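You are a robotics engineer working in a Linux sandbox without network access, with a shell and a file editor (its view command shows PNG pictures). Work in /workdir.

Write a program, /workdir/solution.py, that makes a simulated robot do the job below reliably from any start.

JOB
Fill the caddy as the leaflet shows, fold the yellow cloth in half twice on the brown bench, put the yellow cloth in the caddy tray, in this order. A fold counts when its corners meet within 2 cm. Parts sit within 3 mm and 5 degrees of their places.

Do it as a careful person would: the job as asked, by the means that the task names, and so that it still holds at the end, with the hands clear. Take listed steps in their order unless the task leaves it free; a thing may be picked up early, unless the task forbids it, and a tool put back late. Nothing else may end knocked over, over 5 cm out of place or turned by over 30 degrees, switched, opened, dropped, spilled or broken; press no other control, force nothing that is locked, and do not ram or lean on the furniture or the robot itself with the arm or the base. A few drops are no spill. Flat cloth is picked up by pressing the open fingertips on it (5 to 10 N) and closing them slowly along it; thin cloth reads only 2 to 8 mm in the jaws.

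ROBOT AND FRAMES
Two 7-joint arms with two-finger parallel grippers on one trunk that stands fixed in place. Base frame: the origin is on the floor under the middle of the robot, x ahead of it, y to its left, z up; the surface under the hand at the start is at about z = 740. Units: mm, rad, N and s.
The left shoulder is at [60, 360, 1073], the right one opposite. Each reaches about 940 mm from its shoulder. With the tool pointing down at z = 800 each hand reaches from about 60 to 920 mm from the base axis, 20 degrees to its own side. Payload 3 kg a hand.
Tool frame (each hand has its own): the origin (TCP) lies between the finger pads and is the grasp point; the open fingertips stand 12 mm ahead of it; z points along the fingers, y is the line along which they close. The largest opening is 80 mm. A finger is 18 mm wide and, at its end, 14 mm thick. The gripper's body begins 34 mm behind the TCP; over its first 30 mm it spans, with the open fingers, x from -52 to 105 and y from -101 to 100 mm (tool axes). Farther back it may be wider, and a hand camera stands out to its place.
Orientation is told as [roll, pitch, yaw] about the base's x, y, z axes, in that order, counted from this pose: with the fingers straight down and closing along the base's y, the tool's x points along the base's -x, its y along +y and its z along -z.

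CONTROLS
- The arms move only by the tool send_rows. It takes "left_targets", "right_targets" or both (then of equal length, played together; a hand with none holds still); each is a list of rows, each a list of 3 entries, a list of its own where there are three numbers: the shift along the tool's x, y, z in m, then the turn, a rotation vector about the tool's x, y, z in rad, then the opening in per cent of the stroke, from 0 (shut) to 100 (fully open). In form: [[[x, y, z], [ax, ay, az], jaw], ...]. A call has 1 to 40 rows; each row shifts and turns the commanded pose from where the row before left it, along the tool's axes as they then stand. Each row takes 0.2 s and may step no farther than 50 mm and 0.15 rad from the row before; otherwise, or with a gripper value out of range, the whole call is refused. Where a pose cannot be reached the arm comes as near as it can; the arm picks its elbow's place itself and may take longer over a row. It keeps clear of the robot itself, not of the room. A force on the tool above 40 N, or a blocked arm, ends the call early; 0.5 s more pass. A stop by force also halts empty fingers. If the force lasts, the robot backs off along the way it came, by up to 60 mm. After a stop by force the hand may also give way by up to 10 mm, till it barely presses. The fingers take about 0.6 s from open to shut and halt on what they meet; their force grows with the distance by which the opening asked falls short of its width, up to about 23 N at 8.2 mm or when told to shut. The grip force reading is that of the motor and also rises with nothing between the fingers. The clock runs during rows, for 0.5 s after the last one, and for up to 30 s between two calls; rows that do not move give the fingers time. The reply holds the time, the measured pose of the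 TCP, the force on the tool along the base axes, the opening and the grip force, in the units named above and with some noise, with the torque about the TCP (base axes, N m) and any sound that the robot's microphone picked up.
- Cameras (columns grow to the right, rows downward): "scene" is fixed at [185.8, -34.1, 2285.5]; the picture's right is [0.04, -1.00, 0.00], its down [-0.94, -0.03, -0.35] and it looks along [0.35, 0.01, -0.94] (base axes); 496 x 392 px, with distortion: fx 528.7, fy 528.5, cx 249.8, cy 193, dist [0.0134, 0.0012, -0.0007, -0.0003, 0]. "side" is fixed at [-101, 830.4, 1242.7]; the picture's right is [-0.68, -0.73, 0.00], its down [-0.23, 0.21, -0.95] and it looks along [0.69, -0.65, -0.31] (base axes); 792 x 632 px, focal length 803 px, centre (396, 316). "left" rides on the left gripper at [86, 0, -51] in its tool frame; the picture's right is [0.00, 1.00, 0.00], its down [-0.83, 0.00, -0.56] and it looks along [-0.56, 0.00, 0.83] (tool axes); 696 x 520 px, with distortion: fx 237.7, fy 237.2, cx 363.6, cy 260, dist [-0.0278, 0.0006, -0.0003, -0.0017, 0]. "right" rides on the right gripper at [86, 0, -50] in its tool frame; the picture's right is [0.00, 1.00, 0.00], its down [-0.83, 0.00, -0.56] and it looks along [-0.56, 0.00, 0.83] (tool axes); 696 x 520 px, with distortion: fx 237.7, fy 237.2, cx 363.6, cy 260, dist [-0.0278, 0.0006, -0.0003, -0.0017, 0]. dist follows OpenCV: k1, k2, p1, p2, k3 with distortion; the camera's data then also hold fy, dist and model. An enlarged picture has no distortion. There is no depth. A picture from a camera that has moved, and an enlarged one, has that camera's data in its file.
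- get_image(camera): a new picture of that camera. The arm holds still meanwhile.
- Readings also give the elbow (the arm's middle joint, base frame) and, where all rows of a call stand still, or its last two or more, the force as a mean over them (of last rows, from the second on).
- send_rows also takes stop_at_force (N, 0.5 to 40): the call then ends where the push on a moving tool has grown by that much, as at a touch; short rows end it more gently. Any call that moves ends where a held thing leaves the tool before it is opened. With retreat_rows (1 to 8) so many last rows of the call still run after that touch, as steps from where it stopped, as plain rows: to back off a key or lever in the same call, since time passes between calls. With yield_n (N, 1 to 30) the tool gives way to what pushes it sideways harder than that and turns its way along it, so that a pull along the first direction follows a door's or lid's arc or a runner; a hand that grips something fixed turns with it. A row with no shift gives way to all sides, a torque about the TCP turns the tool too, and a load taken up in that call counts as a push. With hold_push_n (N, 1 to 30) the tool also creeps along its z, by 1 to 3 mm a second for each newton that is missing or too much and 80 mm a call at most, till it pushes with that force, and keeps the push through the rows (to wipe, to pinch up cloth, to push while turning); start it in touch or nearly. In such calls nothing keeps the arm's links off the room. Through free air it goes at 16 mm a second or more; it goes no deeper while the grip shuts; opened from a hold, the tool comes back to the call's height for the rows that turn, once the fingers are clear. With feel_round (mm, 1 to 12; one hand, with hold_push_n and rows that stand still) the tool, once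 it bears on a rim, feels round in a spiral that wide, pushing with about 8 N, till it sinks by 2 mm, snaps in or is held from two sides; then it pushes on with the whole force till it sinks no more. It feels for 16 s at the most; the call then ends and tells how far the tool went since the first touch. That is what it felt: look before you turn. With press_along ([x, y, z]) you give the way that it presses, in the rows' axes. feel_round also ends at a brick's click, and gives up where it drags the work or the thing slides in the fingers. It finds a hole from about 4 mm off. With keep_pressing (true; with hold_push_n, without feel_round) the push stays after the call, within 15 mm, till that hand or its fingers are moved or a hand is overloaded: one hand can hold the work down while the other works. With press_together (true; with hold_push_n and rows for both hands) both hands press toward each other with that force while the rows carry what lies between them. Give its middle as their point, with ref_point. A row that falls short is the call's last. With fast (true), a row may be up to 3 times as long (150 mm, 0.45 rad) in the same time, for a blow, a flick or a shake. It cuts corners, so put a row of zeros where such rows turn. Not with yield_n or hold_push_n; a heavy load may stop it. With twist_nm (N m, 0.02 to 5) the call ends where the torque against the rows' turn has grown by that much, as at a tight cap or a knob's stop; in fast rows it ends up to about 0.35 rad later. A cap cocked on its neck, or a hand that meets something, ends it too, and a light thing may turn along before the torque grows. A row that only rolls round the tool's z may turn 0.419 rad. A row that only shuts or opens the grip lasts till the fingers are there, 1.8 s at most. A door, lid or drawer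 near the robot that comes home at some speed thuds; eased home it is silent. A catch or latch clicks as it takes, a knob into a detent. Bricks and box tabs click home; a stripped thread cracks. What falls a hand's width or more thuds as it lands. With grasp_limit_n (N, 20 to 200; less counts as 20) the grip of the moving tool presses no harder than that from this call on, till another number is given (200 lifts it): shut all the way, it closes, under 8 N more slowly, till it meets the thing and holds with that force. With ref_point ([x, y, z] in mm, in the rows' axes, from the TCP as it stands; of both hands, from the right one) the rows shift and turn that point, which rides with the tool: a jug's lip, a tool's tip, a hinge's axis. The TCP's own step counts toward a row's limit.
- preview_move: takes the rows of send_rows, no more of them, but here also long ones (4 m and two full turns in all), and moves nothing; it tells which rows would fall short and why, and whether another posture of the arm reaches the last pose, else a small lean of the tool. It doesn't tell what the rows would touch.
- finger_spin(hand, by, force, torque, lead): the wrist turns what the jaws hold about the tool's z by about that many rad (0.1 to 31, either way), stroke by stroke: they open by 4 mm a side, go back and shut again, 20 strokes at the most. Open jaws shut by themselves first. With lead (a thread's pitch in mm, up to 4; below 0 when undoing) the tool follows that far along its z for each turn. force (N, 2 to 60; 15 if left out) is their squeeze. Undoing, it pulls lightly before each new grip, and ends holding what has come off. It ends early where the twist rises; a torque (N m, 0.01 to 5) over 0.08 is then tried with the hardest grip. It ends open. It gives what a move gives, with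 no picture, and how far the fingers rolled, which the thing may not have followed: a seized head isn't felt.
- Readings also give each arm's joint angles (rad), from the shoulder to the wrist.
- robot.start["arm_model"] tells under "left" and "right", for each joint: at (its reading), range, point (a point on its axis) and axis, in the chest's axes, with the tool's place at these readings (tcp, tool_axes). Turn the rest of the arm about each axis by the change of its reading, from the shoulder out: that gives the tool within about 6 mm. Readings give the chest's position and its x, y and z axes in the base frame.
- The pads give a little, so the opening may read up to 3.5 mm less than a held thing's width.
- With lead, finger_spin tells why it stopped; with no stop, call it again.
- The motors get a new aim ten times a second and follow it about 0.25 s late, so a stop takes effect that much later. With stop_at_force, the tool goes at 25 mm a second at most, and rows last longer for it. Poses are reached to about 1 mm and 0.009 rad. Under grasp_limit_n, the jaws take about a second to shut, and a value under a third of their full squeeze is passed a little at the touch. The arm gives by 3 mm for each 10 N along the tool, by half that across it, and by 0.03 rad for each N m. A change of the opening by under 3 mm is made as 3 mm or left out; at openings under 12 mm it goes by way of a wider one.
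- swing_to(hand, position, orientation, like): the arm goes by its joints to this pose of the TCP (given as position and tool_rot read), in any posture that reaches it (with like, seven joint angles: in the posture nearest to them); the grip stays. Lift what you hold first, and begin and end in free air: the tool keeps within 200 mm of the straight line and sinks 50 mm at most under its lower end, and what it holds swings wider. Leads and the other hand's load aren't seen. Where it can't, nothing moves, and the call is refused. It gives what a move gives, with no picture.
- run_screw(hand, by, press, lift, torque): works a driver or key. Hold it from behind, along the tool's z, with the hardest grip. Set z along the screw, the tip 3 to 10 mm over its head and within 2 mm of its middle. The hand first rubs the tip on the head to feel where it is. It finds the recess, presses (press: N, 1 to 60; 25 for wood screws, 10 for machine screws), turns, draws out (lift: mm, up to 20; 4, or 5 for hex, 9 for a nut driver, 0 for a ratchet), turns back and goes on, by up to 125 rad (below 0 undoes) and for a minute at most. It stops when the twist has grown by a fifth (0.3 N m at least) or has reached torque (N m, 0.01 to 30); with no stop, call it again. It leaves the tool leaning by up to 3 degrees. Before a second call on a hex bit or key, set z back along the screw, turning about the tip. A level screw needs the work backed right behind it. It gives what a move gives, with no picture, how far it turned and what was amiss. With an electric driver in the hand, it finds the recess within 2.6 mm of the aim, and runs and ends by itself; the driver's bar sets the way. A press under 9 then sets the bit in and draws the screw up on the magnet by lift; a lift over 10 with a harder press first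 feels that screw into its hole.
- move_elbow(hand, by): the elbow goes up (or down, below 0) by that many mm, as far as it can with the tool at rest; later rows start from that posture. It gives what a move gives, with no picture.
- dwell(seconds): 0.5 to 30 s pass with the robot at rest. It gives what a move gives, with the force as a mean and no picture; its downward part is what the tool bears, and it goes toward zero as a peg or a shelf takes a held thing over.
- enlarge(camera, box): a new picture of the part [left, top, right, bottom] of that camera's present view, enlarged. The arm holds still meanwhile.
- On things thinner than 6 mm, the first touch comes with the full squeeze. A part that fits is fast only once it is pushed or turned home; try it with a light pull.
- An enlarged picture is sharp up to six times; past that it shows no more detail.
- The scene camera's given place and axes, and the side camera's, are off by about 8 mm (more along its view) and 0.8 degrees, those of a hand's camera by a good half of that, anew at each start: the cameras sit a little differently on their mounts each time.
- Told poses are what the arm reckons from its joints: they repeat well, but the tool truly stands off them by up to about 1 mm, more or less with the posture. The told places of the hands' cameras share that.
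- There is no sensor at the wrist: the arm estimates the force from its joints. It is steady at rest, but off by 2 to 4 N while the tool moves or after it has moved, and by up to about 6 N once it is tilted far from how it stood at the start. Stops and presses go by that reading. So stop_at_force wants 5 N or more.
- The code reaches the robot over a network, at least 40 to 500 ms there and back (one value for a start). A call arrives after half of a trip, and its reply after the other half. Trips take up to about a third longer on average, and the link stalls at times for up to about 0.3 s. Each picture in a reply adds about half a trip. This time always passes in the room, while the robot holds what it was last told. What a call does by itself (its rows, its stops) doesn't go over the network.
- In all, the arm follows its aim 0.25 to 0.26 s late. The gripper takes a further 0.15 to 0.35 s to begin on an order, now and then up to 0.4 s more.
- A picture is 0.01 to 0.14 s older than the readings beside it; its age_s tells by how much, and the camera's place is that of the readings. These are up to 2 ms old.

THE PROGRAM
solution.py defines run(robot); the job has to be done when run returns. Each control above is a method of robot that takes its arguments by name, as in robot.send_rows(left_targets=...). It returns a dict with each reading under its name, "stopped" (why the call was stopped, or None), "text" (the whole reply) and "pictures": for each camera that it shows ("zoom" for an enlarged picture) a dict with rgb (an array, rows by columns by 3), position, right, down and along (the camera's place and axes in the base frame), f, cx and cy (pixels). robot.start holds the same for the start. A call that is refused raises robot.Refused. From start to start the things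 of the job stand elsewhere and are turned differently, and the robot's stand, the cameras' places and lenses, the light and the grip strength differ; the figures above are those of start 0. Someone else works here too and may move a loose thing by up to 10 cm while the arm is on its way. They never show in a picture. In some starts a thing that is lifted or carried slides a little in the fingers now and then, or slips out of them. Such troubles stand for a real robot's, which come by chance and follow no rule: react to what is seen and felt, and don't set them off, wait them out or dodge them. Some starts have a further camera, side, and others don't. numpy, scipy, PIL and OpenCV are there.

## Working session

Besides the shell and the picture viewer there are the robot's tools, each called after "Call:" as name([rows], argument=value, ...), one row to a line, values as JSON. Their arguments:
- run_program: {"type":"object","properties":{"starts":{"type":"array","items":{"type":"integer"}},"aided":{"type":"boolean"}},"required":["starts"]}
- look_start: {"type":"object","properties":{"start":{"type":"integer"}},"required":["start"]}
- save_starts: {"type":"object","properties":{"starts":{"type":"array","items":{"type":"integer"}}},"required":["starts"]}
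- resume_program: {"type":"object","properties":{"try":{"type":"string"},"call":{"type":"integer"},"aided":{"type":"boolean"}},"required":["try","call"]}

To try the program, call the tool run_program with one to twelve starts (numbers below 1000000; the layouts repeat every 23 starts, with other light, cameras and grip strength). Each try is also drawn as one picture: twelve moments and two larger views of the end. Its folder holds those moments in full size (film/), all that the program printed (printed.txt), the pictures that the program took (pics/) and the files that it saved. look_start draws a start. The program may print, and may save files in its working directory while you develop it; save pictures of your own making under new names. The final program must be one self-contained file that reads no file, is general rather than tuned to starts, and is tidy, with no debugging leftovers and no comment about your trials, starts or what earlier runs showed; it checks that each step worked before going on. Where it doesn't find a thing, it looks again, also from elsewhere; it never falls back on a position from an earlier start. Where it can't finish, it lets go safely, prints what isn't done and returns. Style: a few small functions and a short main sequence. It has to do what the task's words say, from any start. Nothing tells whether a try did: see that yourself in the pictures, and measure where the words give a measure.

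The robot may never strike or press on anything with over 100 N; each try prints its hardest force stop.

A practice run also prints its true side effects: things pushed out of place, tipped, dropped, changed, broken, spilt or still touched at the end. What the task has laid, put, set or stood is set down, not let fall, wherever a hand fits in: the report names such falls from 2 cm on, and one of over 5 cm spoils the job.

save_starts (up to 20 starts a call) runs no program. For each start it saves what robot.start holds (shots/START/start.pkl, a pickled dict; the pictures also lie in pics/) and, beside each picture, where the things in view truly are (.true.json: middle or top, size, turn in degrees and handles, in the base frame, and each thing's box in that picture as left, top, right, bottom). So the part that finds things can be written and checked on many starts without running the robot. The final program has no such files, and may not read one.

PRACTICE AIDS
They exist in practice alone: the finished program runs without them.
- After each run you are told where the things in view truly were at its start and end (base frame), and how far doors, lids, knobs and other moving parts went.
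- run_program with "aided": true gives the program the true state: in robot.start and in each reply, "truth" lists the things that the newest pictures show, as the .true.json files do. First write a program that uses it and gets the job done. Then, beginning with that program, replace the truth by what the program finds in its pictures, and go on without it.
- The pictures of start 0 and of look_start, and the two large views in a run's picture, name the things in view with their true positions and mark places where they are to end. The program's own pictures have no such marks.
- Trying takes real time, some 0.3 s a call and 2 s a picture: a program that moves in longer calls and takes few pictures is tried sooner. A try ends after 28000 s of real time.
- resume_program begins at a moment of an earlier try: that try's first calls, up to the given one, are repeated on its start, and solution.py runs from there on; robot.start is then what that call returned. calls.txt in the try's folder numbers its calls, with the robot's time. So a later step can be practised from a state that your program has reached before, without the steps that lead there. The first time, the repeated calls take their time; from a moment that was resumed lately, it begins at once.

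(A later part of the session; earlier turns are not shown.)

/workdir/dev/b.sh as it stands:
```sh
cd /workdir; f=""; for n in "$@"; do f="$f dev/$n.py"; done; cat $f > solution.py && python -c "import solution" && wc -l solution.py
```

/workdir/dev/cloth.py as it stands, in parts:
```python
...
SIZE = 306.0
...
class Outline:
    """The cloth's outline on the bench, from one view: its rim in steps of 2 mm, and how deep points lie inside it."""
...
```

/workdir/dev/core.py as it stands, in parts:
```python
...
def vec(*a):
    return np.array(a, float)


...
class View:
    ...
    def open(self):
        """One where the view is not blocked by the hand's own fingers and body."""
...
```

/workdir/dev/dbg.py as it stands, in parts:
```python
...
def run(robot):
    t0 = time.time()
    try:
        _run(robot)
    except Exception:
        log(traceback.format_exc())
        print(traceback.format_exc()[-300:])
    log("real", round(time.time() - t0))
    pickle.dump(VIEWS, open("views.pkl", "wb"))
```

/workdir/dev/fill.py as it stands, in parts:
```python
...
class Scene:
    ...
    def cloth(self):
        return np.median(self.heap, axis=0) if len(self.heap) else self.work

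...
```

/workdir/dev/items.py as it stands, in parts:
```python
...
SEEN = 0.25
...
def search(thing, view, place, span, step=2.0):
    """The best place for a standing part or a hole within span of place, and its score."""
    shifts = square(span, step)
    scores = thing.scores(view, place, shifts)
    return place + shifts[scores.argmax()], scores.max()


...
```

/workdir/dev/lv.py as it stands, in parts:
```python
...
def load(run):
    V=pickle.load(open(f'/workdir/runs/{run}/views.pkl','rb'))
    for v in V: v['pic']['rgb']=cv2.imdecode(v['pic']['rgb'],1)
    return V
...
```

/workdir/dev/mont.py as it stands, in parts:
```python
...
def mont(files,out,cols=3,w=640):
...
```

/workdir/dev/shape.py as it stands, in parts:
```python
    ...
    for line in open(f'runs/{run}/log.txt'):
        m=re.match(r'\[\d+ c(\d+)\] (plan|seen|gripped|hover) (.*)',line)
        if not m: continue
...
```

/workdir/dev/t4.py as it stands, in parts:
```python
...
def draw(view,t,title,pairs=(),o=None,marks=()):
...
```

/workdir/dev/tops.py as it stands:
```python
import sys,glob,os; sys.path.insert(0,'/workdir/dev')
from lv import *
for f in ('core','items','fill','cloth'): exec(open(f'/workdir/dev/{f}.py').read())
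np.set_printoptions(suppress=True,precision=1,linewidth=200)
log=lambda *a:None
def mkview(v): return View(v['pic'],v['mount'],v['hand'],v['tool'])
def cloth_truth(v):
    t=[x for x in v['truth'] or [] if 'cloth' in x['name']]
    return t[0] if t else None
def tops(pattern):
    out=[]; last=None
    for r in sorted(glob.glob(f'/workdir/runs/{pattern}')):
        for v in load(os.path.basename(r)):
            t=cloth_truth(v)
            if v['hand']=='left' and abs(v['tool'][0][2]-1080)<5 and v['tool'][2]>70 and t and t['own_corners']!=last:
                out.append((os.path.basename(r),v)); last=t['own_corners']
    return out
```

View /workdir/dev/m.png

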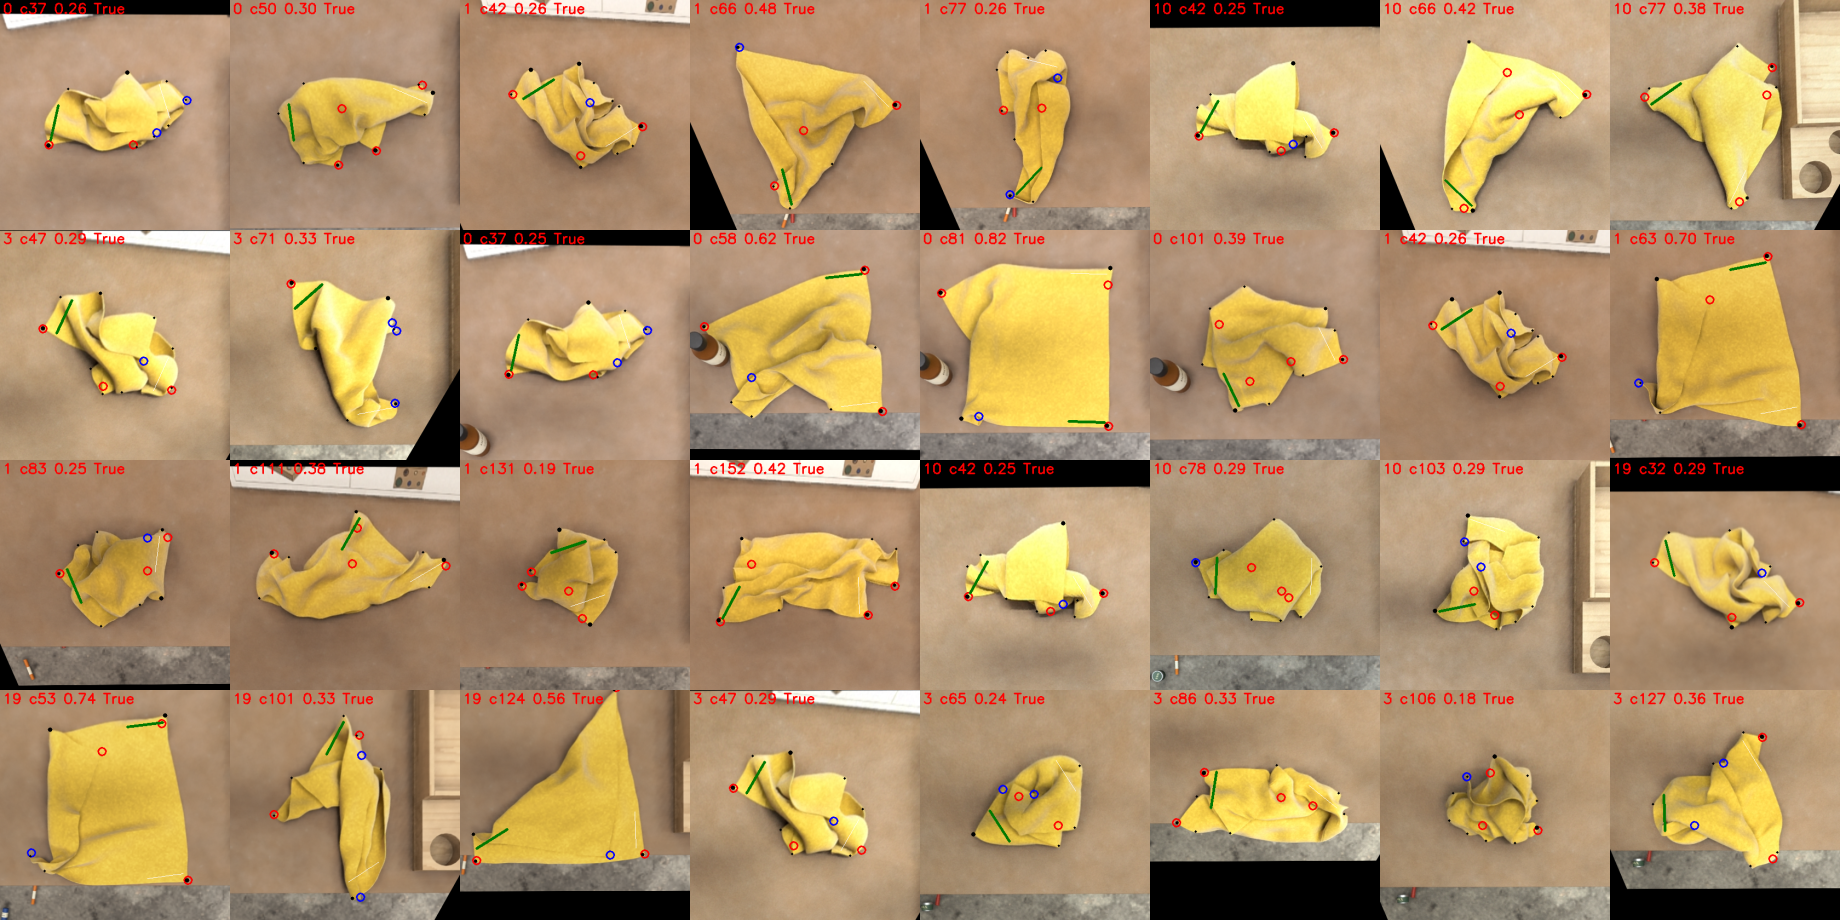

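Call:
run_program(starts=[0,1,3,9,10,18,19,6], aided=true)

```text
start 0: the program ran to its end; ended at 150 s after 80 calls; force stops 0; side effects: ck oil on the floor; ck brush on the floor; ck pen on the floor; ck wax on the floor; ck filler on the floor; picture: runs/013_start0/film.png
truly, at the start (base frame, mm): door oil bottle middle [622.0, 206.0, 790.0], turned 21.0 degrees; round wax brush middle [636.0, 292.0, 800.0], turned -100.0 degrees; touch-up pen middle [712.0, 299.0, 796.0], turned -69.0 degrees; small wax tin middle [884.0, 330.0, 761.0], turned 20.0 degrees; filler stick middle [683.0, 347.0, 779.0], turned 173.0 degrees; lock graphite puffer middle [798.0, 406.0, 788.0], turned -1.0 degrees; yellow cloth middle [791.0, 4.0, 765.0], its own corners [[752.0, -11.0, 741.0], [830.0, -107.0, 746.0], [752.0, -44.0, 779.0], [753.0, 143.0, 741.0]], 20% lying open; brown bench top [871.0, 0.0, 740.0], turned -90.0 degrees; caddy tray top [790.0, -320.0, 748.0], turned -90.0 degrees; plywood caddy middle [730.0, -320.0, 762.0], turned -90.0 degrees
truly, at the end (base frame, mm): door oil bottle middle [100.0, 538.0, 20.0], turned 85.0 degrees; round wax brush middle [464.0, 554.0, 11.0], turned -91.0 degrees; touch-up pen middle [344.0, 737.0, 8.0], turned 122.0 degrees; small wax tin middle [-22.0, 622.0, 21.0], turned 30.0 degrees; filler stick middle [105.0, 476.0, 14.0], turned 96.0 degrees; lock graphite puffer middle [772.0, 346.0, 752.0], turned -21.0 degrees; yellow cloth middle [791.0, 4.0, 765.0], its own corners [[752.0, -11.0, 741.0], [830.0, -107.0, 746.0], [752.0, -44.0, 779.0], [753.0, 143.0, 741.0]], 20% lying open; brown bench top [871.0, 0.0, 740.0], turned -90.0 degrees; caddy tray top [790.0, -320.0, 748.0],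 turned -90.0 degrees; leaflet middle [1090.0, 24.0, 873.0], turned -81.0 degrees; plywood caddy middle [730.0, -320.0, 762.0], turned -90.0 degrees
File "solution.py", line 1381, in run
    _run(robot)
    ~~~~^^^^^^^
  File "solution.py", line 1316, in run
    fold_cloth(bot, scene)
    ~~~~~~~~~~^^^^^^^^^^^^
  File "solution.py", line 1280, in fold_cloth
    raise Trouble("the cloth is not folded")
<run_path>.Trouble: the cloth is not folded

start 1: the program ran to its end; ended at 241 s after 105 calls; force stops 0; side effects: ck oil on the floor; ck brush on the floor; ck pen on the floor; ck filler on the floor; ck graphite on the floor; picture: runs/013_start1/film.png
truly, at the start (base frame, mm): door oil bottle middle [587.0, 335.0, 790.0], turned 36.0 degrees; round wax brush middle [849.0, 415.0, 800.0], turned -83.0 degrees; touch-up pen middle [739.0, 313.0, 796.0], turned -101.0 degrees; small wax tin middle [785.0, 642.0, 761.0], turned 128.0 degrees; filler stick middle [945.0, 463.0, 779.0], turned -108.0 degrees; lock graphite puffer middle [665.0, 331.0, 788.0], turned -121.0 degrees; yellow cloth middle [746.0, 227.0, 760.0], its own corners [[691.0, 232.0, 741.0], [744.0, 120.0, 741.0], [753.0, 212.0, 796.0], [802.0, 356.0, 741.0]], 25% lying open; brown bench top [871.0, 150.0, 740.0], turned -90.0 degrees; caddy tray top [790.0, -170.0, 748.0], turned -90.0 degrees; plywood caddy middle [730.0, -170.0, 762.0], turned -90.0 degrees
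truly, at the end (base frame, mm): door oil bottle middle [292.0, 572.0, 20.0], turned 84.0 degrees; round wax brush middle [481.0, 565.0, 11.0], turned -88.0 degrees; touch-up pen middle [-1378.0, -184.0, 8.0], turned -36.0 degrees; small wax tin middle [785.0, 642.0, 761.0], turned 128.0 degrees; filler stick middle [806.0, 554.0, 14.0], turned -91.0 degrees; lock graphite puffer middle [-143.0, 1057.0, 12.0], turned -58.0 degrees; yellow cloth middle [777.0, 169.0, 756.0], its own corners [[782.0, 127.0, 741.0], [717.0, 103.0, 741.0], [762.0, 176.0, 775.0], [717.0, 197.0, 773.0]], 24% lying open; brown bench top [871.0, 150.0, 740.0], turned -90.0 degrees; caddy tray top [790.0, -170.0, 748.0], turned -90.0 degrees; leaflet middle [1034.0, 186.0, 873.0], turned -94.0 degrees; plywood caddy middle [730.0, -170.0, 762.0], turned -90.0 degrees
File "solution.py", line 1381, in run
    _run(robot)
    ~~~~^^^^^^^
  File "solution.py", line 1316, in run
    fold_cloth(bot, scene)
    ~~~~~~~~~~^^^^^^^^^^^^
  File "solution.py", line 1280, in fold_cloth
    raise Trouble("the cloth is not folded")
<run_path>.Trouble: the cloth is not folded

start 3: the program ran to its end; ended at 170 s after 86 calls; force stops 0; side effects: ck brush on the floor; ck pen on the floor; ck wax on the floor; ck filler on the floor; ck graphite on the floor; picture: runs/013_start3/film.png
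truly, at the start (base frame, mm): door oil bottle middle [695.0, 53.0, 790.0], turned -146.0 degrees; round wax brush middle [807.0, 117.0, 800.0], turned -95.0 degrees; touch-up pen middle [716.0, 190.0, 796.0], turned -69.0 degrees; small wax tin middle [614.0, 143.0, 761.0], turned -130.0 degrees; filler stick middle [587.0, 46.0, 779.0], turned 30.0 degrees; lock graphite puffer middle [621.0, 292.0, 788.0], turned -128.0 degrees; yellow cloth middle [761.0, -119.0, 761.0], its own corners [[713.0, -96.0, 741.0], [705.0, -219.0, 743.0], [727.0, -140.0, 796.0], [818.0, 14.0, 741.0]], 23% lying open; brown bench top [871.0, -150.0, 740.0], turned -90.0 degrees; caddy tray top [790.0, -470.0, 748.0], turned -90.0 degrees; plywood caddy middle [730.0, -470.0, 762.0], turned -90.0 degrees
truly, at the end (base frame, mm): door oil bottle middle [566.0, 276.0, 760.0], turned -165.0 degrees; round wax brush middle [444.0, 691.0, 11.0], turned -85.0 degrees; touch-up pen middle [-247.0, 1598.0, 8.0], turned -19.0 degrees; small wax tin middle [397.0, 559.0, 21.0], turned -105.0 degrees; filler stick middle [321.0, 556.0, 14.0], turned 91.0 degrees; lock graphite puffer middle [149.0, 577.0, 12.0], turned -94.0 degrees; yellow cloth middle [678.0, 15.0, 755.0], its own corners [[658.0, 4.0, 741.0], [541.0, -12.0, 741.0], [583.0, -23.0, 752.0], [847.0, 2.0, 742.0]], 32% lying open; brown bench top [871.0, -150.0, 740.0], turned -90.0 degrees; caddy tray top [790.0, -470.0, 748.0], turned -90.0 degrees; leaflet middle [1052.0, -273.0, 873.0], turned -96.0 degrees; plywood caddy middle [730.0, -470.0, 762.0], turned -90.0 degrees
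File "solution.py", line 1381, in run
    _run(robot)
    ~~~~^^^^^^^
  File "solution.py", line 1316, in run
    fold_cloth(bot, scene)
    ~~~~~~~~~~^^^^^^^^^^^^
  File "solution.py", line 1280, in fold_cloth
    raise Trouble("the cloth is not folded")
<run_path>.Trouble: the cloth is not folded

start 9: the program ran to its end; ended at 236 s after 96 calls; force stops 0; side effects: ck brush on the floor; ck pen on the floor; ck wax on the floor; ck filler on the floor; ck graphite on the floor; picture: runs/013_start9/film.png
truly, at the start (base frame, mm): door oil bottle middle [800.0, 435.0, 790.0], turned 40.0 degrees; round wax brush middle [848.0, 355.0, 800.0], turned -79.0 degrees; touch-up pen middle [748.0, 219.0, 796.0], turned -56.0 degrees; small wax tin middle [639.0, 415.0, 761.0], turned -4.0 degrees; filler stick middle [636.0, 116.0, 779.0], turned 147.0 degrees; lock graphite puffer middle [625.0, 224.0, 788.0], turned -115.0 degrees; yellow cloth middle [830.0, 56.0, 766.0], its own corners [[778.0, 51.0, 743.0], [857.0, -56.0, 741.0], [784.0, -4.0, 782.0], [820.0, 205.0, 762.0]], 21% lying open; brown bench top [871.0, -50.0, 740.0], turned -90.0 degrees; caddy tray top [790.0, -370.0, 748.0], turned -90.0 degrees; plywood caddy middle [730.0, -370.0, 762.0], turned -90.0 degrees
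truly, at the end (base frame, mm): door oil bottle middle [800.0, 435.0, 790.0], turned 40.0 degrees; round wax brush middle [508.0, 649.0, 11.0], turned -55.0 degrees; touch-up pen middle [457.0, 599.0, 8.0], turned 76.0 degrees; small wax tin middle [395.0, 560.0, 21.0], turned -10.0 degrees; filler stick middle [174.0, 564.0, 14.0], turned 93.0 degrees; lock graphite puffer middle [188.0, 730.0, 12.0], turned -88.0 degrees; yellow cloth middle [732.0, 12.0, 755.0], its own corners [[798.0, 26.0, 765.0], [643.0, 10.0, 752.0], [581.0, 48.0, 765.0], [708.0, -52.0, 741.0]], 26% lying open; brown bench top [871.0, -50.0, 740.0], turned -90.0 degrees; caddy tray top [790.0, -370.0, 748.0], turned -90.0 degrees; leaflet middle [1103.0, -86.0, 873.0], turned -90.0 degrees; plywood caddy middle [730.0, -370.0, 762.0], turned -90.0 degrees
File "solution.py", line 1381, in run
    _run(robot)
    ~~~~^^^^^^^
  File "solution.py", line 1316, in run
    fold_cloth(bot, scene)
    ~~~~~~~~~~^^^^^^^^^^^^
  File "solution.py", line 1280, in fold_cloth
    raise Trouble("the cloth is not folded")
<run_path>.Trouble: the cloth is not folded

start 10: the program ran to its end; ended at 150 s after 75 calls; force stops 0; side effects: ck oil on the floor; ck pen on the floor; ck wax on the floor; ck filler on the floor; ck graphite on the floor; picture: runs/013_start10/film.png
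truly, at the start (base frame, mm): door oil bottle middle [860.0, 296.0, 790.0], turned -79.0 degrees; round wax brush middle [828.0, 482.0, 800.0], turned -83.0 degrees; touch-up pen middle [699.0, 321.0, 796.0], turned -125.0 degrees; small wax tin middle [603.0, 159.0, 761.0], turned 138.0 degrees; filler stick middle [566.0, 338.0, 779.0], turned 38.0 degrees; lock graphite puffer middle [587.0, 279.0, 788.0], turned -166.0 degrees; yellow cloth middle [806.0, 116.0, 770.0], its own corners [[770.0, 97.0, 741.0], [803.0, 0.0, 741.0], [756.0, 78.0, 783.0], [797.0, 247.0, 741.0]], 19% lying open; brown bench top [871.0, 50.0, 740.0], turned -90.0 degrees; caddy tray top [790.0, -270.0, 748.0], turned -90.0 degrees; plywood caddy middle [730.0, -270.0, 762.0], turned -90.0 degrees
truly, at the end (base frame, mm): door oil bottle middle [196.0, 564.0, 20.0], turned -92.0 degrees; round wax brush middle [828.0, 482.0, 800.0], turned -83.0 degrees; touch-up pen middle [718.0, 475.0, 8.0], turned -105.0 degrees; small wax tin middle [834.0, 558.0, 27.0], turned 2.0 degrees; filler stick middle [793.0, 595.0, 14.0], turned -24.0 degrees; lock graphite puffer middle [338.0, 703.0, 12.0], turned 91.0 degrees; yellow cloth middle [806.0, 116.0, 770.0], its own corners [[770.0, 97.0, 741.0], [803.0, 0.0, 741.0], [756.0, 78.0, 783.0], [797.0, 247.0, 741.0]], 19% lying open; brown bench top [871.0, 50.0, 740.0], turned -90.0 degrees; caddy tray top [790.0, -270.0, 748.0], turned -90.0 degrees; leaflet middle [1086.0, -115.0, 873.0], turned -96.0 degrees; plywood caddy middle [730.0, -270.0, 762.0], turned -90.0 degrees
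File "solution.py", line 1381, in run
    _run(robot)
    ~~~~^^^^^^^
  File "solution.py", line 1316, in run
    fold_cloth(bot, scene)
    ~~~~~~~~~~^^^^^^^^^^^^
  File "solution.py", line 1280, in fold_cloth
    raise Trouble("the cloth is not folded")
<run_path>.Trouble: the cloth is not folded

start 18: the program ran to its end; ended at 182 s after 80 calls; force stops 0; side effects: ck brush on the floor; ck pen on the floor; ck wax on the floor; ck filler on the floor; ck graphite on the floor; picture: runs/013_start18/film.png
truly, at the start (base frame, mm): door oil bottle middle [765.0, 155.0, 790.0], turned -111.0 degrees; round wax brush middle [778.0, 39.0, 800.0], turned -121.0 degrees; touch-up pen middle [684.0, -129.0, 796.0], turned -83.0 degrees; small wax tin middle [774.0, -84.0, 761.0], turned -4.0 degrees; filler stick middle [615.0, -69.0, 779.0], turned 54.0 degrees; lock graphite puffer middle [854.0, 17.0, 788.0], turned 108.0 degrees; yellow cloth middle [747.0, -298.0, 766.0], its own corners [[696.0, -299.0, 743.0], [745.0, -418.0, 741.0], [705.0, -345.0, 800.0], [769.0, -152.0, 741.0]], 20% lying open; brown bench top [871.0, -350.0, 740.0], turned -90.0 degrees; caddy tray top [790.0, -670.0, 748.0], turned -90.0 degrees; plywood caddy middle [730.0, -670.0, 762.0], turned -90.0 degrees
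truly, at the end (base frame, mm): door oil bottle middle [771.0, 152.0, 790.0], turned -115.0 degrees; round wax brush middle [463.0, 596.0, 11.0], turned 91.0 degrees; touch-up pen middle [261.0, 336.0, 8.0], turned -132.0 degrees; small wax tin middle [19.0, 585.0, 27.0], turned 4.0 degrees; filler stick middle [-47.0, 571.0, 14.0], turned 94.0 degrees; lock graphite puffer middle [645.0, 576.0, 12.0], turned -63.0 degrees; yellow cloth middle [747.0, -298.0, 766.0], its own corners [[696.0, -299.0, 743.0], [745.0, -418.0, 741.0], [705.0, -345.0, 800.0], [769.0, -152.0, 741.0]], 20% lying open; brown bench top [871.0, -350.0, 740.0], turned -90.0 degrees; caddy tray top [790.0, -670.0, 748.0], turned -90.0 degrees; leaflet middle [1048.0, -304.0, 873.0], turned -79.0 degrees
File "solution.py", line 1381, in run
    _run(robot)
    ~~~~^^^^^^^
  File "solution.py", line 1316, in run
    fold_cloth(bot, scene)
    ~~~~~~~~~~^^^^^^^^^^^^
  File "solution.py", line 1280, in fold_cloth
    raise Trouble("the cloth is not folded")
<run_path>.Trouble: the cloth is not folded

start 19: the program ran to its end; ended at 222 s after 105 calls; force stops 0; side effects: ck oil on the floor; ck brush on the floor; ck pen on the floor; ck wax on the floor; ck filler on the floor; ck graphite on the floor; picture: runs/013_start19/film.png
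truly, at the start (base frame, mm): door oil bottle middle [831.0, 237.0, 790.0], turned 115.0 degrees; round wax brush middle [792.0, 361.0, 800.0], turned -80.0 degrees; touch-up pen middle [709.0, 292.0, 796.0], turned -56.0 degrees; small wax tin middle [873.0, 365.0, 761.0], turned -159.0 degrees; filler stick middle [622.0, 168.0, 779.0], turned 96.0 degrees; lock graphite puffer middle [725.0, 355.0, 788.0], turned 108.0 degrees; yellow cloth middle [811.0, 60.0, 761.0], its own corners [[758.0, 71.0, 741.0], [786.0, -53.0, 741.0], [802.0, 21.0, 790.0], [858.0, 211.0, 741.0]], 27% lying open; brown bench top [871.0, 0.0, 740.0], turned -90.0 degrees; caddy tray top [790.0, -320.0, 748.0], turned -90.0 degrees; plywood caddy middle [730.0, -320.0, 762.0], turned -90.0 degrees
truly, at the end (base frame, mm): door oil bottle middle [201.0, 485.0, 20.0], turned 102.0 degrees; round wax brush middle [499.0, 366.0, 11.0], turned -104.0 degrees; touch-up pen middle [109.0, -385.0, 8.0], turned 44.0 degrees; small wax tin middle [432.0, 560.0, 27.0], turned -93.0 degrees; filler stick middle [541.0, 599.0, 14.0], turned 48.0 degrees; lock graphite puffer middle [332.0, 406.0, 12.0], turned 103.0 degrees; yellow cloth middle [788.0, 12.0, 748.0], its own corners [[681.0, -104.0, 741.0], [854.0, 116.0, 741.0], [719.0, 116.0, 741.0], [725.0, -122.0, 743.0]], 38% lying open; brown bench top [871.0, 0.0, 740.0], turned -90.0 degrees; caddy tray top [790.0, -320.0, 748.0], turned -90.0 degrees; leaflet middle [1088.0, -69.0, 873.0], turned -98.0 degrees; plywood caddy middle [730.0, -320.0, 762.0], turned -90.0 degrees
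File "solution.py", line 1381, in run
    _run(robot)
    ~~~~^^^^^^^
  File "solution.py", line 1316, in run
    fold_cloth(bot, scene)
    ~~~~~~~~~~^^^^^^^^^^^^
  File "solution.py", line 1280, in fold_cloth
    raise Trouble("the cloth is not folded")
<run_path>.Trouble: the cloth is not folded

start 6: the program ran to its end; ended at 219 s after 92 calls; force stops 0; side effects: ck oil on the floor; ck brush on the floor; ck pen on the floor; ck wax on the floor; ck filler on the floor; ck graphite on the floor; picture: runs/013_start6/film.png
truly, at the start (base frame, mm): door oil bottle middle [808.0, 163.0, 790.0], turned -175.0 degrees; round wax brush middle [721.0, 269.0, 800.0], turned -99.0 degrees; touch-up pen middle [743.0, 44.0, 796.0], turned -94.0 degrees; small wax tin middle [600.0, 220.0, 761.0], turned 156.0 degrees; filler stick middle [685.0, 214.0, 779.0], turned -136.0 degrees; lock graphite puffer middle [667.0, 14.0, 788.0], turned -152.0 degrees; yellow cloth middle [734.0, -77.0, 762.0], its own corners [[687.0, -63.0, 741.0], [690.0, -175.0, 757.0], [680.0, -64.0, 783.0], [820.0, 46.0, 741.0]], 21% lying open; brown bench top [871.0, -150.0, 740.0], turned -90.0 degrees; caddy tray top [790.0, -470.0, 748.0], turned -90.0 degrees; plywood caddy middle [730.0, -470.0, 762.0], turned -90.0 degrees
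truly, at the end (base frame, mm): door oil bottle middle [231.0, 592.0, 20.0], turned -100.0 degrees; round wax brush middle [496.0, 302.0, 11.0], turned -99.0 degrees; touch-up pen middle [392.0, 655.0, 8.0], turned 68.0 degrees; small wax tin middle [806.0, 1534.0, 27.0], turned -132.0 degrees; filler stick middle [26.0, 788.0, 14.0], turned 68.0 degrees; lock graphite puffer middle [353.0, 482.0, 12.0], turned -179.0 degrees; yellow cloth middle [709.0, -9.0, 757.0], its own corners [[541.0, -52.0, 741.0], [644.0, 55.0, 756.0], [785.0, -10.0, 759.0], [677.0, 53.0, 742.0]], 28% lying open; brown bench top [871.0, -150.0, 740.0], turned -90.0 degrees; caddy tray top [790.0, -470.0, 748.0], turned -90.0 degrees; leaflet middle [1048.0, -97.0, 873.0], turned -111.0 degrees; plywood caddy middle [730.0, -470.0, 762.0], turned -90.0 degrees
File "solution.py", line 1381, in run
    _run(robot)
    ~~~~^^^^^^^
  File "solution.py", line 1316, in run
    fold_cloth(bot, scene)
    ~~~~~~~~~~^^^^^^^^^^^^
  File "solution.py", line 1280, in fold_cloth
    raise Trouble("the cloth is not folded")
<run_path>.Trouble: the cloth is not folded
```

```bash
cd /workdir && sed -i 's/        print(traceback.format_exc()\[-300:\])/        print(traceback.format_exc()[-60:])/' dev/dbg.py
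for s in 0 18; do echo == $s; grep -A14 CLEARED runs/013_start$s/log.txt | cut -c1-200 | head -12; done; echo == 19;  grep -A60 CLEARED runs/013_start19/log.txt | sed 's/TRUE.*open/open/' | cut -c1-150 | head -44
```

```text
== 0
[77 c45] CLEARED 439 [ 890. -744.  722.] [782.  24. 775.]
[81 c48] SEEN 0.23 True TRUE [[752, -11, 741], [830, -107, 746], [752, -44, 779], [753, 143, 741]] open 0.2 top 808.0
[81 c48] oblong [246.14  39.1  223.77  78.59] 1.662
[81 c48] grips {'left': (([772., 114.]), 78), 'right': (([833., -69.]), 48)} -27 {'left': (0.1500000000000007), 'right': (-0.6)}
[81 c48] grips {'left': (([793., 130.]), -18), 'right': (([823., -63.]), 12)} -17 {'left': (0.1500000000000007), 'right': (0.3000000000000008)}
[81 c48] grips {'left': (([781., 111.]), 55), 'right': (([837., -65.]), 55)} -10 {'left': (0.1500000000000007), 'right': (-0.6)}
[81 c48] grips {'left': (([792., 126.]), -27), 'right': (([773., -43.]), -57)} 18 {'left': (0.1500000000000007), 'right': (0.1500000000000007)}
[86 c50] still 0.69130474
[86 c50] TROUBLE the cloth has been moved [52.1, 52.1] TRUE [[752, -11, 741], [830, -107, 746], [752, -44, 779], [753, 143, 741]] open 0.2 top 808.0
[91 c53] SEEN 0.23 True TRUE [[752, -11, 741], [830, -107, 746], [752, -44, 779], [753, 143, 741]] open 0.2 top 808.0
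[91 c53] oblong [248.6   43.71 216.08  80.76] 1.587
[91 c53] grips {'left': (([768., 112.]), 78), 'right': (([832., -68.]), 48)} -30 {'left': (0.1500000000000007), 'right': (-0.6)}
== 18
[88 c45] CLEARED 1074 [ 890. -540.  722.] [ 746. -276.  775.]
[94 c48] SEEN 0.23 True TRUE [[696, -299, 743], [745, -418, 741], [705, -345, 800], [769, -152, 741]] open 0.2 top 808.0
[94 c48] oblong [249.55  65.13 223.36  47.9 ] 1.66
[94 c48] grips {'left': (([ 800., -184.]), -36), 'right': (([ 758., -378.]), 54)} -123 {'left': (0.1500000000000007), 'right': (0.1500000000000007)}
[94 c48] grips {'left': (([ 800., -182.]), -42), 'right': (([ 737., -366.]), -72)} -119 {'left': (-0.19999999999999962), 'right': (0.1500000000000007)}
[94 c48] grips {'left': (([ 800., -187.]), -30), 'right': (([ 756., -377.]), 60)} -120 {'left': (0.2500000000000008), 'right': (0.1500000000000007)}
[94 c48] grips {'left': (([ 800., -182.]), -41), 'right': (([ 730., -375.]), -71)} -120 {'left': (-0.14999999999999958), 'right': (0.1500000000000007)}
[94 c48] grips {'left': (([ 807., -203.]), -26), 'right': (([ 737., -367.]), -56)} -131 {'left': (0.35000000000000087), 'right': (0.1500000000000007)}
[94 c48] grips {'left': (([ 776., -194.]), 48), 'right': (([ 792., -328.]), 18)} -48 {'left': (0.35000000000000087), 'right': (0.1500000000000007)}
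[94 c48] grips {'left': (([ 809., -198.]), -35), 'right': (([ 737., -368.]), -65)} -138 {'left': (0.1500000000000007), 'right': (0.1500000000000007)}
[94 c48] grips {'left': (([ 806., -206.]), -21), 'right': (([ 752., -374.]), 39)} -125 {'left': (0.35000000000000087), 'right': (0.1500000000000007)}
[94 c48] shake out
== 19
[69 c45] CLEARED 475 [ 890. -744.  722.] [806.  72. 775.]
[73 c48] SEEN 0.28 True open 0.27 top 803.0
[73 c48] oblong [262.21 150.46 154.24  49.01] 1.589
[73 c48] grips {'left': (([865., 178.]), 15), 'right': (([790.,  -6.]), -15)} -3 {'left': (0.35000000000000087), 'right': (0.3000000000000008)}
[73 c48] grips {'left': (([879., 178.]), -57), 'right': (([785.,   0.]), -57)} 0 {'left': (-0.6), 'right': (0.20000000000000073)}
[73 c48] grips {'left': (([877., 179.]), -57), 'right': (([766.,   9.]), -87)} -16 {'left': (-0.5499999999999999), 'right': (0.1500000000000007)}
[73 c48] grips {'left': (([860., 178.]), 23), 'right': (([818.,  -5.]), 23)} -43 {'left': (0.35000000000000087), 'right': (0.1500000000000007)}
[73 c48] grips {'left': (([868., 173.]), -2), 'right': (([841.,  18.]), 28)} -72 {'left': (0.35000000000000087), 'right': (-0.04999999999999949)}
[73 c48] grips {'left': (([872., 170.]), -39), 'right': (([775.,  47.]), -39)} -47 {'left': (-0.6), 'right': (0.3000000000000008)}
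[73 c48] grips {'left': (([886., 168.]), -71), 'right': (([769.,  11.]), -71)} 3 {'left': (-0.5499999999999999), 'right': (0.1500000000000007)}
[76 c49] SHORT {'left': (([ 775.1,  101.7, 1040.8]), ([880.12, 165.73, 884.93])), 'right': (([ 567.5, -245.5, 1016.1]), ([767.58,  10.4 , 883.21]))} 0
right_elbow: [130.2, -339.9, 1391.1]
left joints allow a turn about the tool's z of: [3.491, -2.269]
right joints allow a turn about the tool's z of: [1.92, -3.665]
chest position: [-0.2, -0.2, 1072.8]
chest axes: [[1.0, 0.0, 0.0002], [0.0, 1.0, 0.0001], [-0.0002, -0.0001, 1.0]]
[76 c49] TROUBLE a hand did not get there: None [52.0, 52.0] open 0.27 top 803.0
[78 c52] SEEN 0.28 True open 0.27 top 803.0
[78 c52] oblong [260.38 157.2  151.51  46.83] 1.57
[78 c52] grips {'left': (([864., 177.]), 15), 'right': (([791.,  -6.]), -15)} -3 {'left': (0.35000000000000087), 'right': (0.35000000000000087)}
[78 c52] grips {'left': (([879., 179.]), -56), 'right': (([785.,  -0.]), -56)} 0 {'left': (-0.6), 'right': (0.20000000000000073)}
[78 c52] grips {'left': (([869., 167.]), -27), 'right': (([766.,  10.]), -87)} -27 {'left': (-0.4999999999999999), 'right': (0.1500000000000007)}
[78 c52] grips {'left': (([861., 179.]), 24), 'right': (([819.,  -5.]), 24)} -43 {'left': (0.35000000000000087), 'right': (0.1500000000000007)}
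[78 c52] grips {'left': (([858., 179.]), 28), 'right': (([840.,  16.]), 28)} -71 {'left': (0.35000000000000087), 'right': (-0.04999999999999949)}
[78 c52] grips {'left': (([885., 169.]), -70), 'right': (([769.,  13.]), -70)} 0 {'left': (-0.5499999999999999), 'right': (0.1500000000000007)}
[81 c53] SHORT {'left': (([ 774.9,  100.7, 1037.8]), ([878.95, 166.8 , 884.93])), 'right': (([ 569.7, -240.7, 1013.4]), ([767.7 ,  11.94, 883.21]))} ,
right_elbow: [133.0, -340.1, 1391.0]
left joints allow a turn about the tool's z of: [3.491, -2.269]
right joints allow a turn about the tool's z of: [1.92, -3.665]
chest position: [0.1, 0.1, 1072.8]
chest axes: [[1.0, 0.0001, -0.0001], [-0.0001, 1.0, -0.0002], [0.0001, 0.0002, 1.0]]
[81 c53] TROUBLE a hand did not get there: None [52.0, 52.0] open 0.27 top 803.0
[83 c56] SEEN 0.28 True open 0.27 top 803.0
[83 c56] oblong [260.81 155.63 151.47  48.15] 1.577
[83 c56] grips {'left': (([865., 179.]), 15), 'right': (([790.,  -6.]), -15)} -3 {'left': (0.35000000000000087), 'right': (0.3000000000000008)}
[83 c56] grips {'left': (([879., 180.]), -56), 'right': (([785.,  -9.]), -86)} -8 {'left': (-0.6), 'right': (0.20000000000000073)}
[83 c56] grips {'left': (([868., 176.]), 3), 'right': (([766.,  10.]), -87)} -20 {'left': (0.35000000000000087), 'right': (0.1500000000000007)}
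[83 c56] grips {'left': (([861., 179.]), 24), 'right': (([820.,  -4.]), 24)} -45 {'left': (0.35000000000000087), 'right': (0.1500000000000007)}
[83 c56] grips {'left': (([868., 174.]), -1), 'right': (([841.,  16.]), 29)} -72 {'left': (0.35000000000000087), 'right': (-0.04999999999999949)}
[83 c56] grips {'left': (([887., 168.]), -71), 'right': (([769.,  13.]), -71)} 1 {'left': (-0.5499999999999999), 'right': (0.1500000000000007)}
[86 c57] SHORT {'left': (([ 774.9,  100.3, 1038.9]), ([880.78, 165.73, 884.93])), 'right': (([ 567.4, -244.8, 1015.1]), ([767.5 ,  12.08, 883.21]))}  
right_elbow: [130.0, -340.1, 1390.9]
left joints allow a turn about the tool's z of: [3.491, -2.269]
right joints allow a turn about the tool's z of: [1.92, -3.665]
```

```bash
cd /workdir && cat > dev/t6.py <<'E'
# montage of the SEEN views of runs, with the grips that followed
from t4 import *
import re
ims=[]; cols=int(sys.argv[2]) if len(sys.argv)>2 else 7
for r in sorted(glob.glob(f'/workdir/runs/{sys.argv[1]}')):
    name=os.path.basename(r); V={v['call']:v for v in load(name)}
    lines=open(r+'/log.txt').read().split('\n'); row=[]; last=None
    seen=[i for i,l in enumerate(lines) if ' SEEN ' in l]
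    for i,j in zip(seen,seen[1:]+[len(lines)]):
        c=int(re.search(r' c(\d+)\]',lines[i]).group(1)); v=V[c]; t=cloth_truth(v); part='\n'.join(lines[i:j])
        if 'pinched' not in part and j!=len(lines): continue
        view=mkview(v); o=Outline(view,vec(700,view.eye[1],0))
        g=re.findall(r'AT (.*)',part); pairs=[]
        if g:
            n=[float(x) for x in re.findall(r'-?\d+\.?\d*',g[-1])]
            pairs=[(vec(*n[k:k+2],0)-33*vec(*n[k+2:k+4],0),vec(*n[k:k+2],0)+33*vec(*n[k+2:k+4],0)) for k in range(0,len(n),4)]
        p=re.search(r'pinched \[(.*?)\]',part); s=re.search(r'stretched (\d+)',part)
        im=draw(view,t,f"{name[9:]} c{c} {o.area/SIZE**2:.2f}",pairs,o)
        cv2.putText(im,(p.group(1) if p else '')+(' s'+s.group(1) if s else '')+(' one' if 'shake' in part else '')+(' T!' if 'TROUBLE' in part else ''),(5,410),0,.85,(255,255,255),2)
        row.append(im)
    ims+=row+[0*row[0]]*(-len(row)%cols if len(sys.argv)>3 else 0)
mont(ims,'/workdir/dev/m.png',cols,1900//max(cols,7))
E
cd dev && python t6.py '013_start[1369]*' 8; cd ..; for s in 1 3 9 6 19 18; do echo == $s; grep "TROUBLE\|STOPPED" runs/013_start$s/log.txt | sed 's/TRUE.*//' | cut -c1-110 | tr '\n' ';'; grep -h "SHORT" runs/013_start$s/log.txt | cut -c1-170 | head -2; done
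```

```text
== 1
[167 c78] TROUBLE a hand did not get there: None [2.5, 2.5] ;[192 c86] TROUBLE a hand did not get there: None [51.8, 51.8] ;[201 c90] TROUBLE a hand did not get there: None [51.8, 51.8] ;[209 c94] TROUBLE a hand did not get there: None [51.8, 51.8] ;[167 c78] SHORT {'left': (([656.8, 316.3, 782. ]), ([677.28, 326.24, 766.15])), 'right': (([778.3,  49.6, 784.8]), ([801.55,  59.75, 766.15]))} w 18 (row 18: the arm is s
[192 c86] SHORT {'left': (([798.5, 158. , 913.6]), ([826.55, 156.18, 883.55])), 'right': (([638. ,  36. , 920.7]), ([673.19, 134.15, 883.21]))} et the other arm; short by
== 3
[46 c29] STOPPED stopped in row 6 (left hand): the held thing left the tool; the commanded pose is now the mea;[116 c61] TROUBLE a hand did not get there: None [52.0, 51.7] ;[126 c65] TROUBLE a hand did not get there: None [52.0, 51.7] ;[131 c68] TROUBLE the hands would meet [80.0, 79.7] ;[151 c78] STOPPED stopped in row 3 (left hand): the held thing left the tool; the commanded pose is now the me;[151 c78] TROUBLE the cloth slipped out [0.0, 79.7] ;[159 c82] TROUBLE a hand did not get there: None [52.0, 51.7] ;[170 c86] TROUBLE a hand did not get there: None [52.0, 51.7] ;[116 c61] SHORT {'left': (([783.1,  17.2, 933.3]), ([823.59,  23.85, 884.72])), 'right': (([559.8, -74.1, 929.8]), ([582.82,  17.54, 883.21]))}  meet the other arm; short
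[126 c65] SHORT {'left': (([788.3,  17.9, 923.1]), ([822.39,  22.94, 884.56])), 'right': (([564.1, -59.7, 920.1]), ([582.54,  17.15, 883.21]))} rm would meet the other ar
== 9
[84 c45] TROUBLE the cloth has been moved [51.7, 80.0] ;[98 c50] TROUBLE the cloth has been moved [51.7, 80.0] ;[153 c69] STOPPED stopped in row 11 (left hand): the held thing left the tool; the commanded pose is now the m;[156 c70] TROUBLE the cloth slipped out [3.0, 0.0] ;[197 c82] TROUBLE the pinch did not take [79.8, 51.5] ;[202 c85] TROUBLE the hands would meet [79.8, 79.8] ;== 6
[106 c53] TROUBLE the pinch did not take [52.2, 52.0] ;[152 c69] TROUBLE the cloth has been moved [52.0, 51.7] ;[195 c84] STOPPED stopped in row 21 (left hand): the arm was blocked (arm near the other arm); the commanded p;[195 c84] TROUBLE a hand did not get there: stopped in row 21 (left hand): the arm was blocked (arm near the o;[207 c88] STOPPED stopped in row 22 (left hand): the arm was blocked (arm near the other arm); the commanded p;[207 c88] TROUBLE a hand did not get there: stopped in row 22 (left hand): the arm was blocked (arm near the o;[219 c92] TROUBLE a hand did not get there: None [52.0, 52.0] ;[195 c84] SHORT {'left': (([781. ,  25.8, 924.9]), ([811.86,  28.65, 884.36])), 'right': (([566.6, -96.4, 921.5]), ([584.2 , -30.62, 883.21]))}  a turn about the tool's z
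[207 c88] SHORT {'left': (([785.9,  23.2, 916.8]), ([812.52,  28.48, 884.36])), 'right': (([569. , -82.2, 913.3]), ([582.43, -30.29, 883.21]))} s allow a turn about the t
== 19
[76 c49] TROUBLE a hand did not get there: None [52.0, 52.0] ;[81 c53] TROUBLE a hand did not get there: None [52.0, 52.0] ;[86 c57] TROUBLE a hand did not get there: None [52.0, 52.0] ;[199 c98] STOPPED stopped in row 10 (left hand): the held thing left the tool; the commanded pose is now the m;[76 c49] SHORT {'left': (([ 775.1,  101.7, 1040.8]), ([880.12, 165.73, 884.93])), 'right': (([ 567.5, -245.5, 1016.1]), ([767.58,  10.4 , 883.21]))} 0.005, 0.873, 0.138]
[81 c53] SHORT {'left': (([ 774.9,  100.7, 1037.8]), ([878.95, 166.8 , 884.93])), 'right': (([ 569.7, -240.7, 1013.4]), ([767.7 ,  11.94, 883.21]))} , 0.864, 0.136]
== 18
[54 c29] STOPPED stopped in row 3 (left hand): the held thing left the tool; the commanded pose is now the mea;[101 c50] TROUBLE the cloth has been moved [79.7, 52.0] ;[114 c55] TROUBLE the cloth has been moved [79.7, 52.0] ;[128 c60] TROUBLE the cloth has been moved [79.7, 52.0] ;[141 c65] TROUBLE the cloth has been moved [79.7, 52.0] ;[155 c70] TROUBLE the cloth has been moved [79.7, 52.0] ;[168 c75] TROUBLE the cloth has been moved [79.7, 52.0] ;[182 c80] TROUBLE the cloth has been moved [79.7, 52.0] ;
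```

View /workdir/dev/m.png

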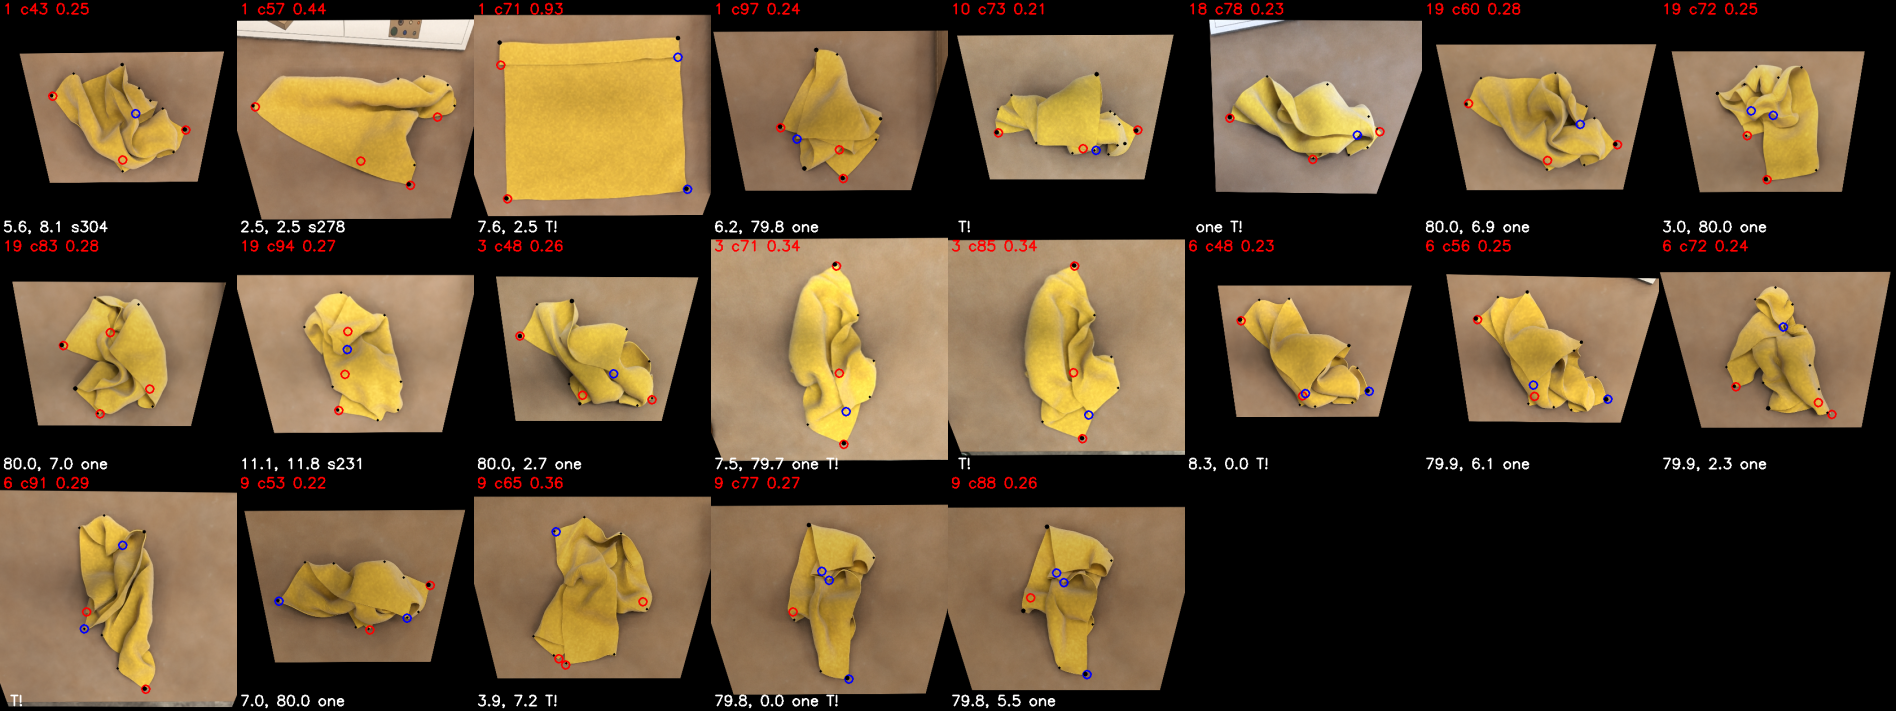

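```bash
cd /workdir && grep -A9 "c71\] SEEN" runs/013_start1/log.txt | cut -c1-420; grep -h -A8 "c49\] SHORT" runs/013_start19/log.txt | cut -c1-200 | head -3; grep -B4 -A1 "c98\] STOP" runs/013_start19/log.txt | cut -c1-200;  grep -B3 -A1 "c69\] STOP" runs/013_start9/log.txt | cut -c1-200; grep -l preview runs/*/solution.py | head -2; grep -h -i "preview\|would" runs/00[12]*/printed.txt | cut -c1-300 | head -8
```

```text
[141 c71] SEEN 0.93 True TRUE [[798, 14, 747], [568, 0, 754], [551, 313, 741], [785, 324, 745]] open 0.87 top 754.0
[141 c71] oblong [319.36 268.26 314.12 277.17] 1.011
[141 c71] fold {'left': (0.1500000000000007), 'right': (0.1500000000000007)} -69.93881396002166 3.1163462892394316 292.46019581916505 (([704.67, 307.48, 742.  ]), ([720.57,  15.45, 742.  ]))
[145 c73] still 1.0
[157 c75] pinched [7.6, 2.5] [(-10.6), (-10.3)] TRUE [[778, 13, 745], [591, 2, 752], [575, 318, 741], [768, 319, 745]] open 0.77 top 763.0
[162 c77] hang [2.5, 2.5] TRUE [[618, -38, 758], [601, -44, 761], [476, 246, 756], [490, 250, 753]] open 0.11 top 914.0
[167 c78] SHORT {'left': (([656.8, 316.3, 782. ]), ([677.28, 326.24, 766.15])), 'right': (([778.3,  49.6, 784.8]), ([801.55,  59.75, 766.15]))} w 18 (row 18: the arm is stretched; short by 3.0 mm and 0.0 rad)
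left joints allow a turn about the tool's z of: [3.316, -4.014]
right joints allow a turn about the tool's z of: [3.665, -2.094]
chest position: [0.1, -0.1, 1073.1]
[76 c49] SHORT {'left': (([ 775.1,  101.7, 1040.8]), ([880.12, 165.73, 884.93])), 'right': (([ 567.5, -245.5, 1016.1]), ([767.58,  10.4 , 883.21]))} 0.005, 0.873, 0.138]
right_elbow: [130.2, -339.9, 1391.1]
left joints allow a turn about the tool's z of: [3.491, -2.269]
[188 c94] SEEN 0.27 True TRUE [[701, 47, 744], [729, 41, 779], [778, 42, 741], [638, 58, 741]] open 0.25 top 789.0
[188 c94] oblong [108.02 166.61 117.38 199.97] 1.275
[188 c94] grips {'left': (([802.,  89.]), -41), 'right': (([657., -23.]), -41)} 18 {'left': (-0.24999999999999967), 'right': (0.1500000000000007)}
[193 c96] still 0.9542466
[199 c98] STOPPED stopped in row 10 (left hand): the held thing left the tool; the commanded pose is now the measured one
[199 c98] pinched [11.1, 11.8] [(-6.4), (-9.1)] TRUE [[709, 47, 743], [767, 76, 796], [769, 54, 748], [644, 49, 741]] open 0.22 top 796.0
[141 c65] grips {'left': (([854.,  10.]), -101), 'right': (([673.,  45.]), -101)} -49 {'left': (-0.6), 'right': (0.1500000000000007)}
[141 c65] grips {'left': (([654.,  27.]), 64), 'right': (([756., -91.]), 34)} 18 {'left': (0.1500000000000007), 'right': (0.1500000000000007)}
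[146 c67] still 0.99877864
[153 c69] STOPPED stopped in row 11 (left hand): the held thing left the tool; the commanded pose is now the measured one
[153 c69] pinched [3.9, 7.2] [(-9.5), (-9.3)] TRUE [[751, -107, 740], [638, 35, 741], [633, 38, 756], [856, 57, 741]] open 0.3 top 801.0grep: runs/00[12]*/printed.txt: No such file or directory
```

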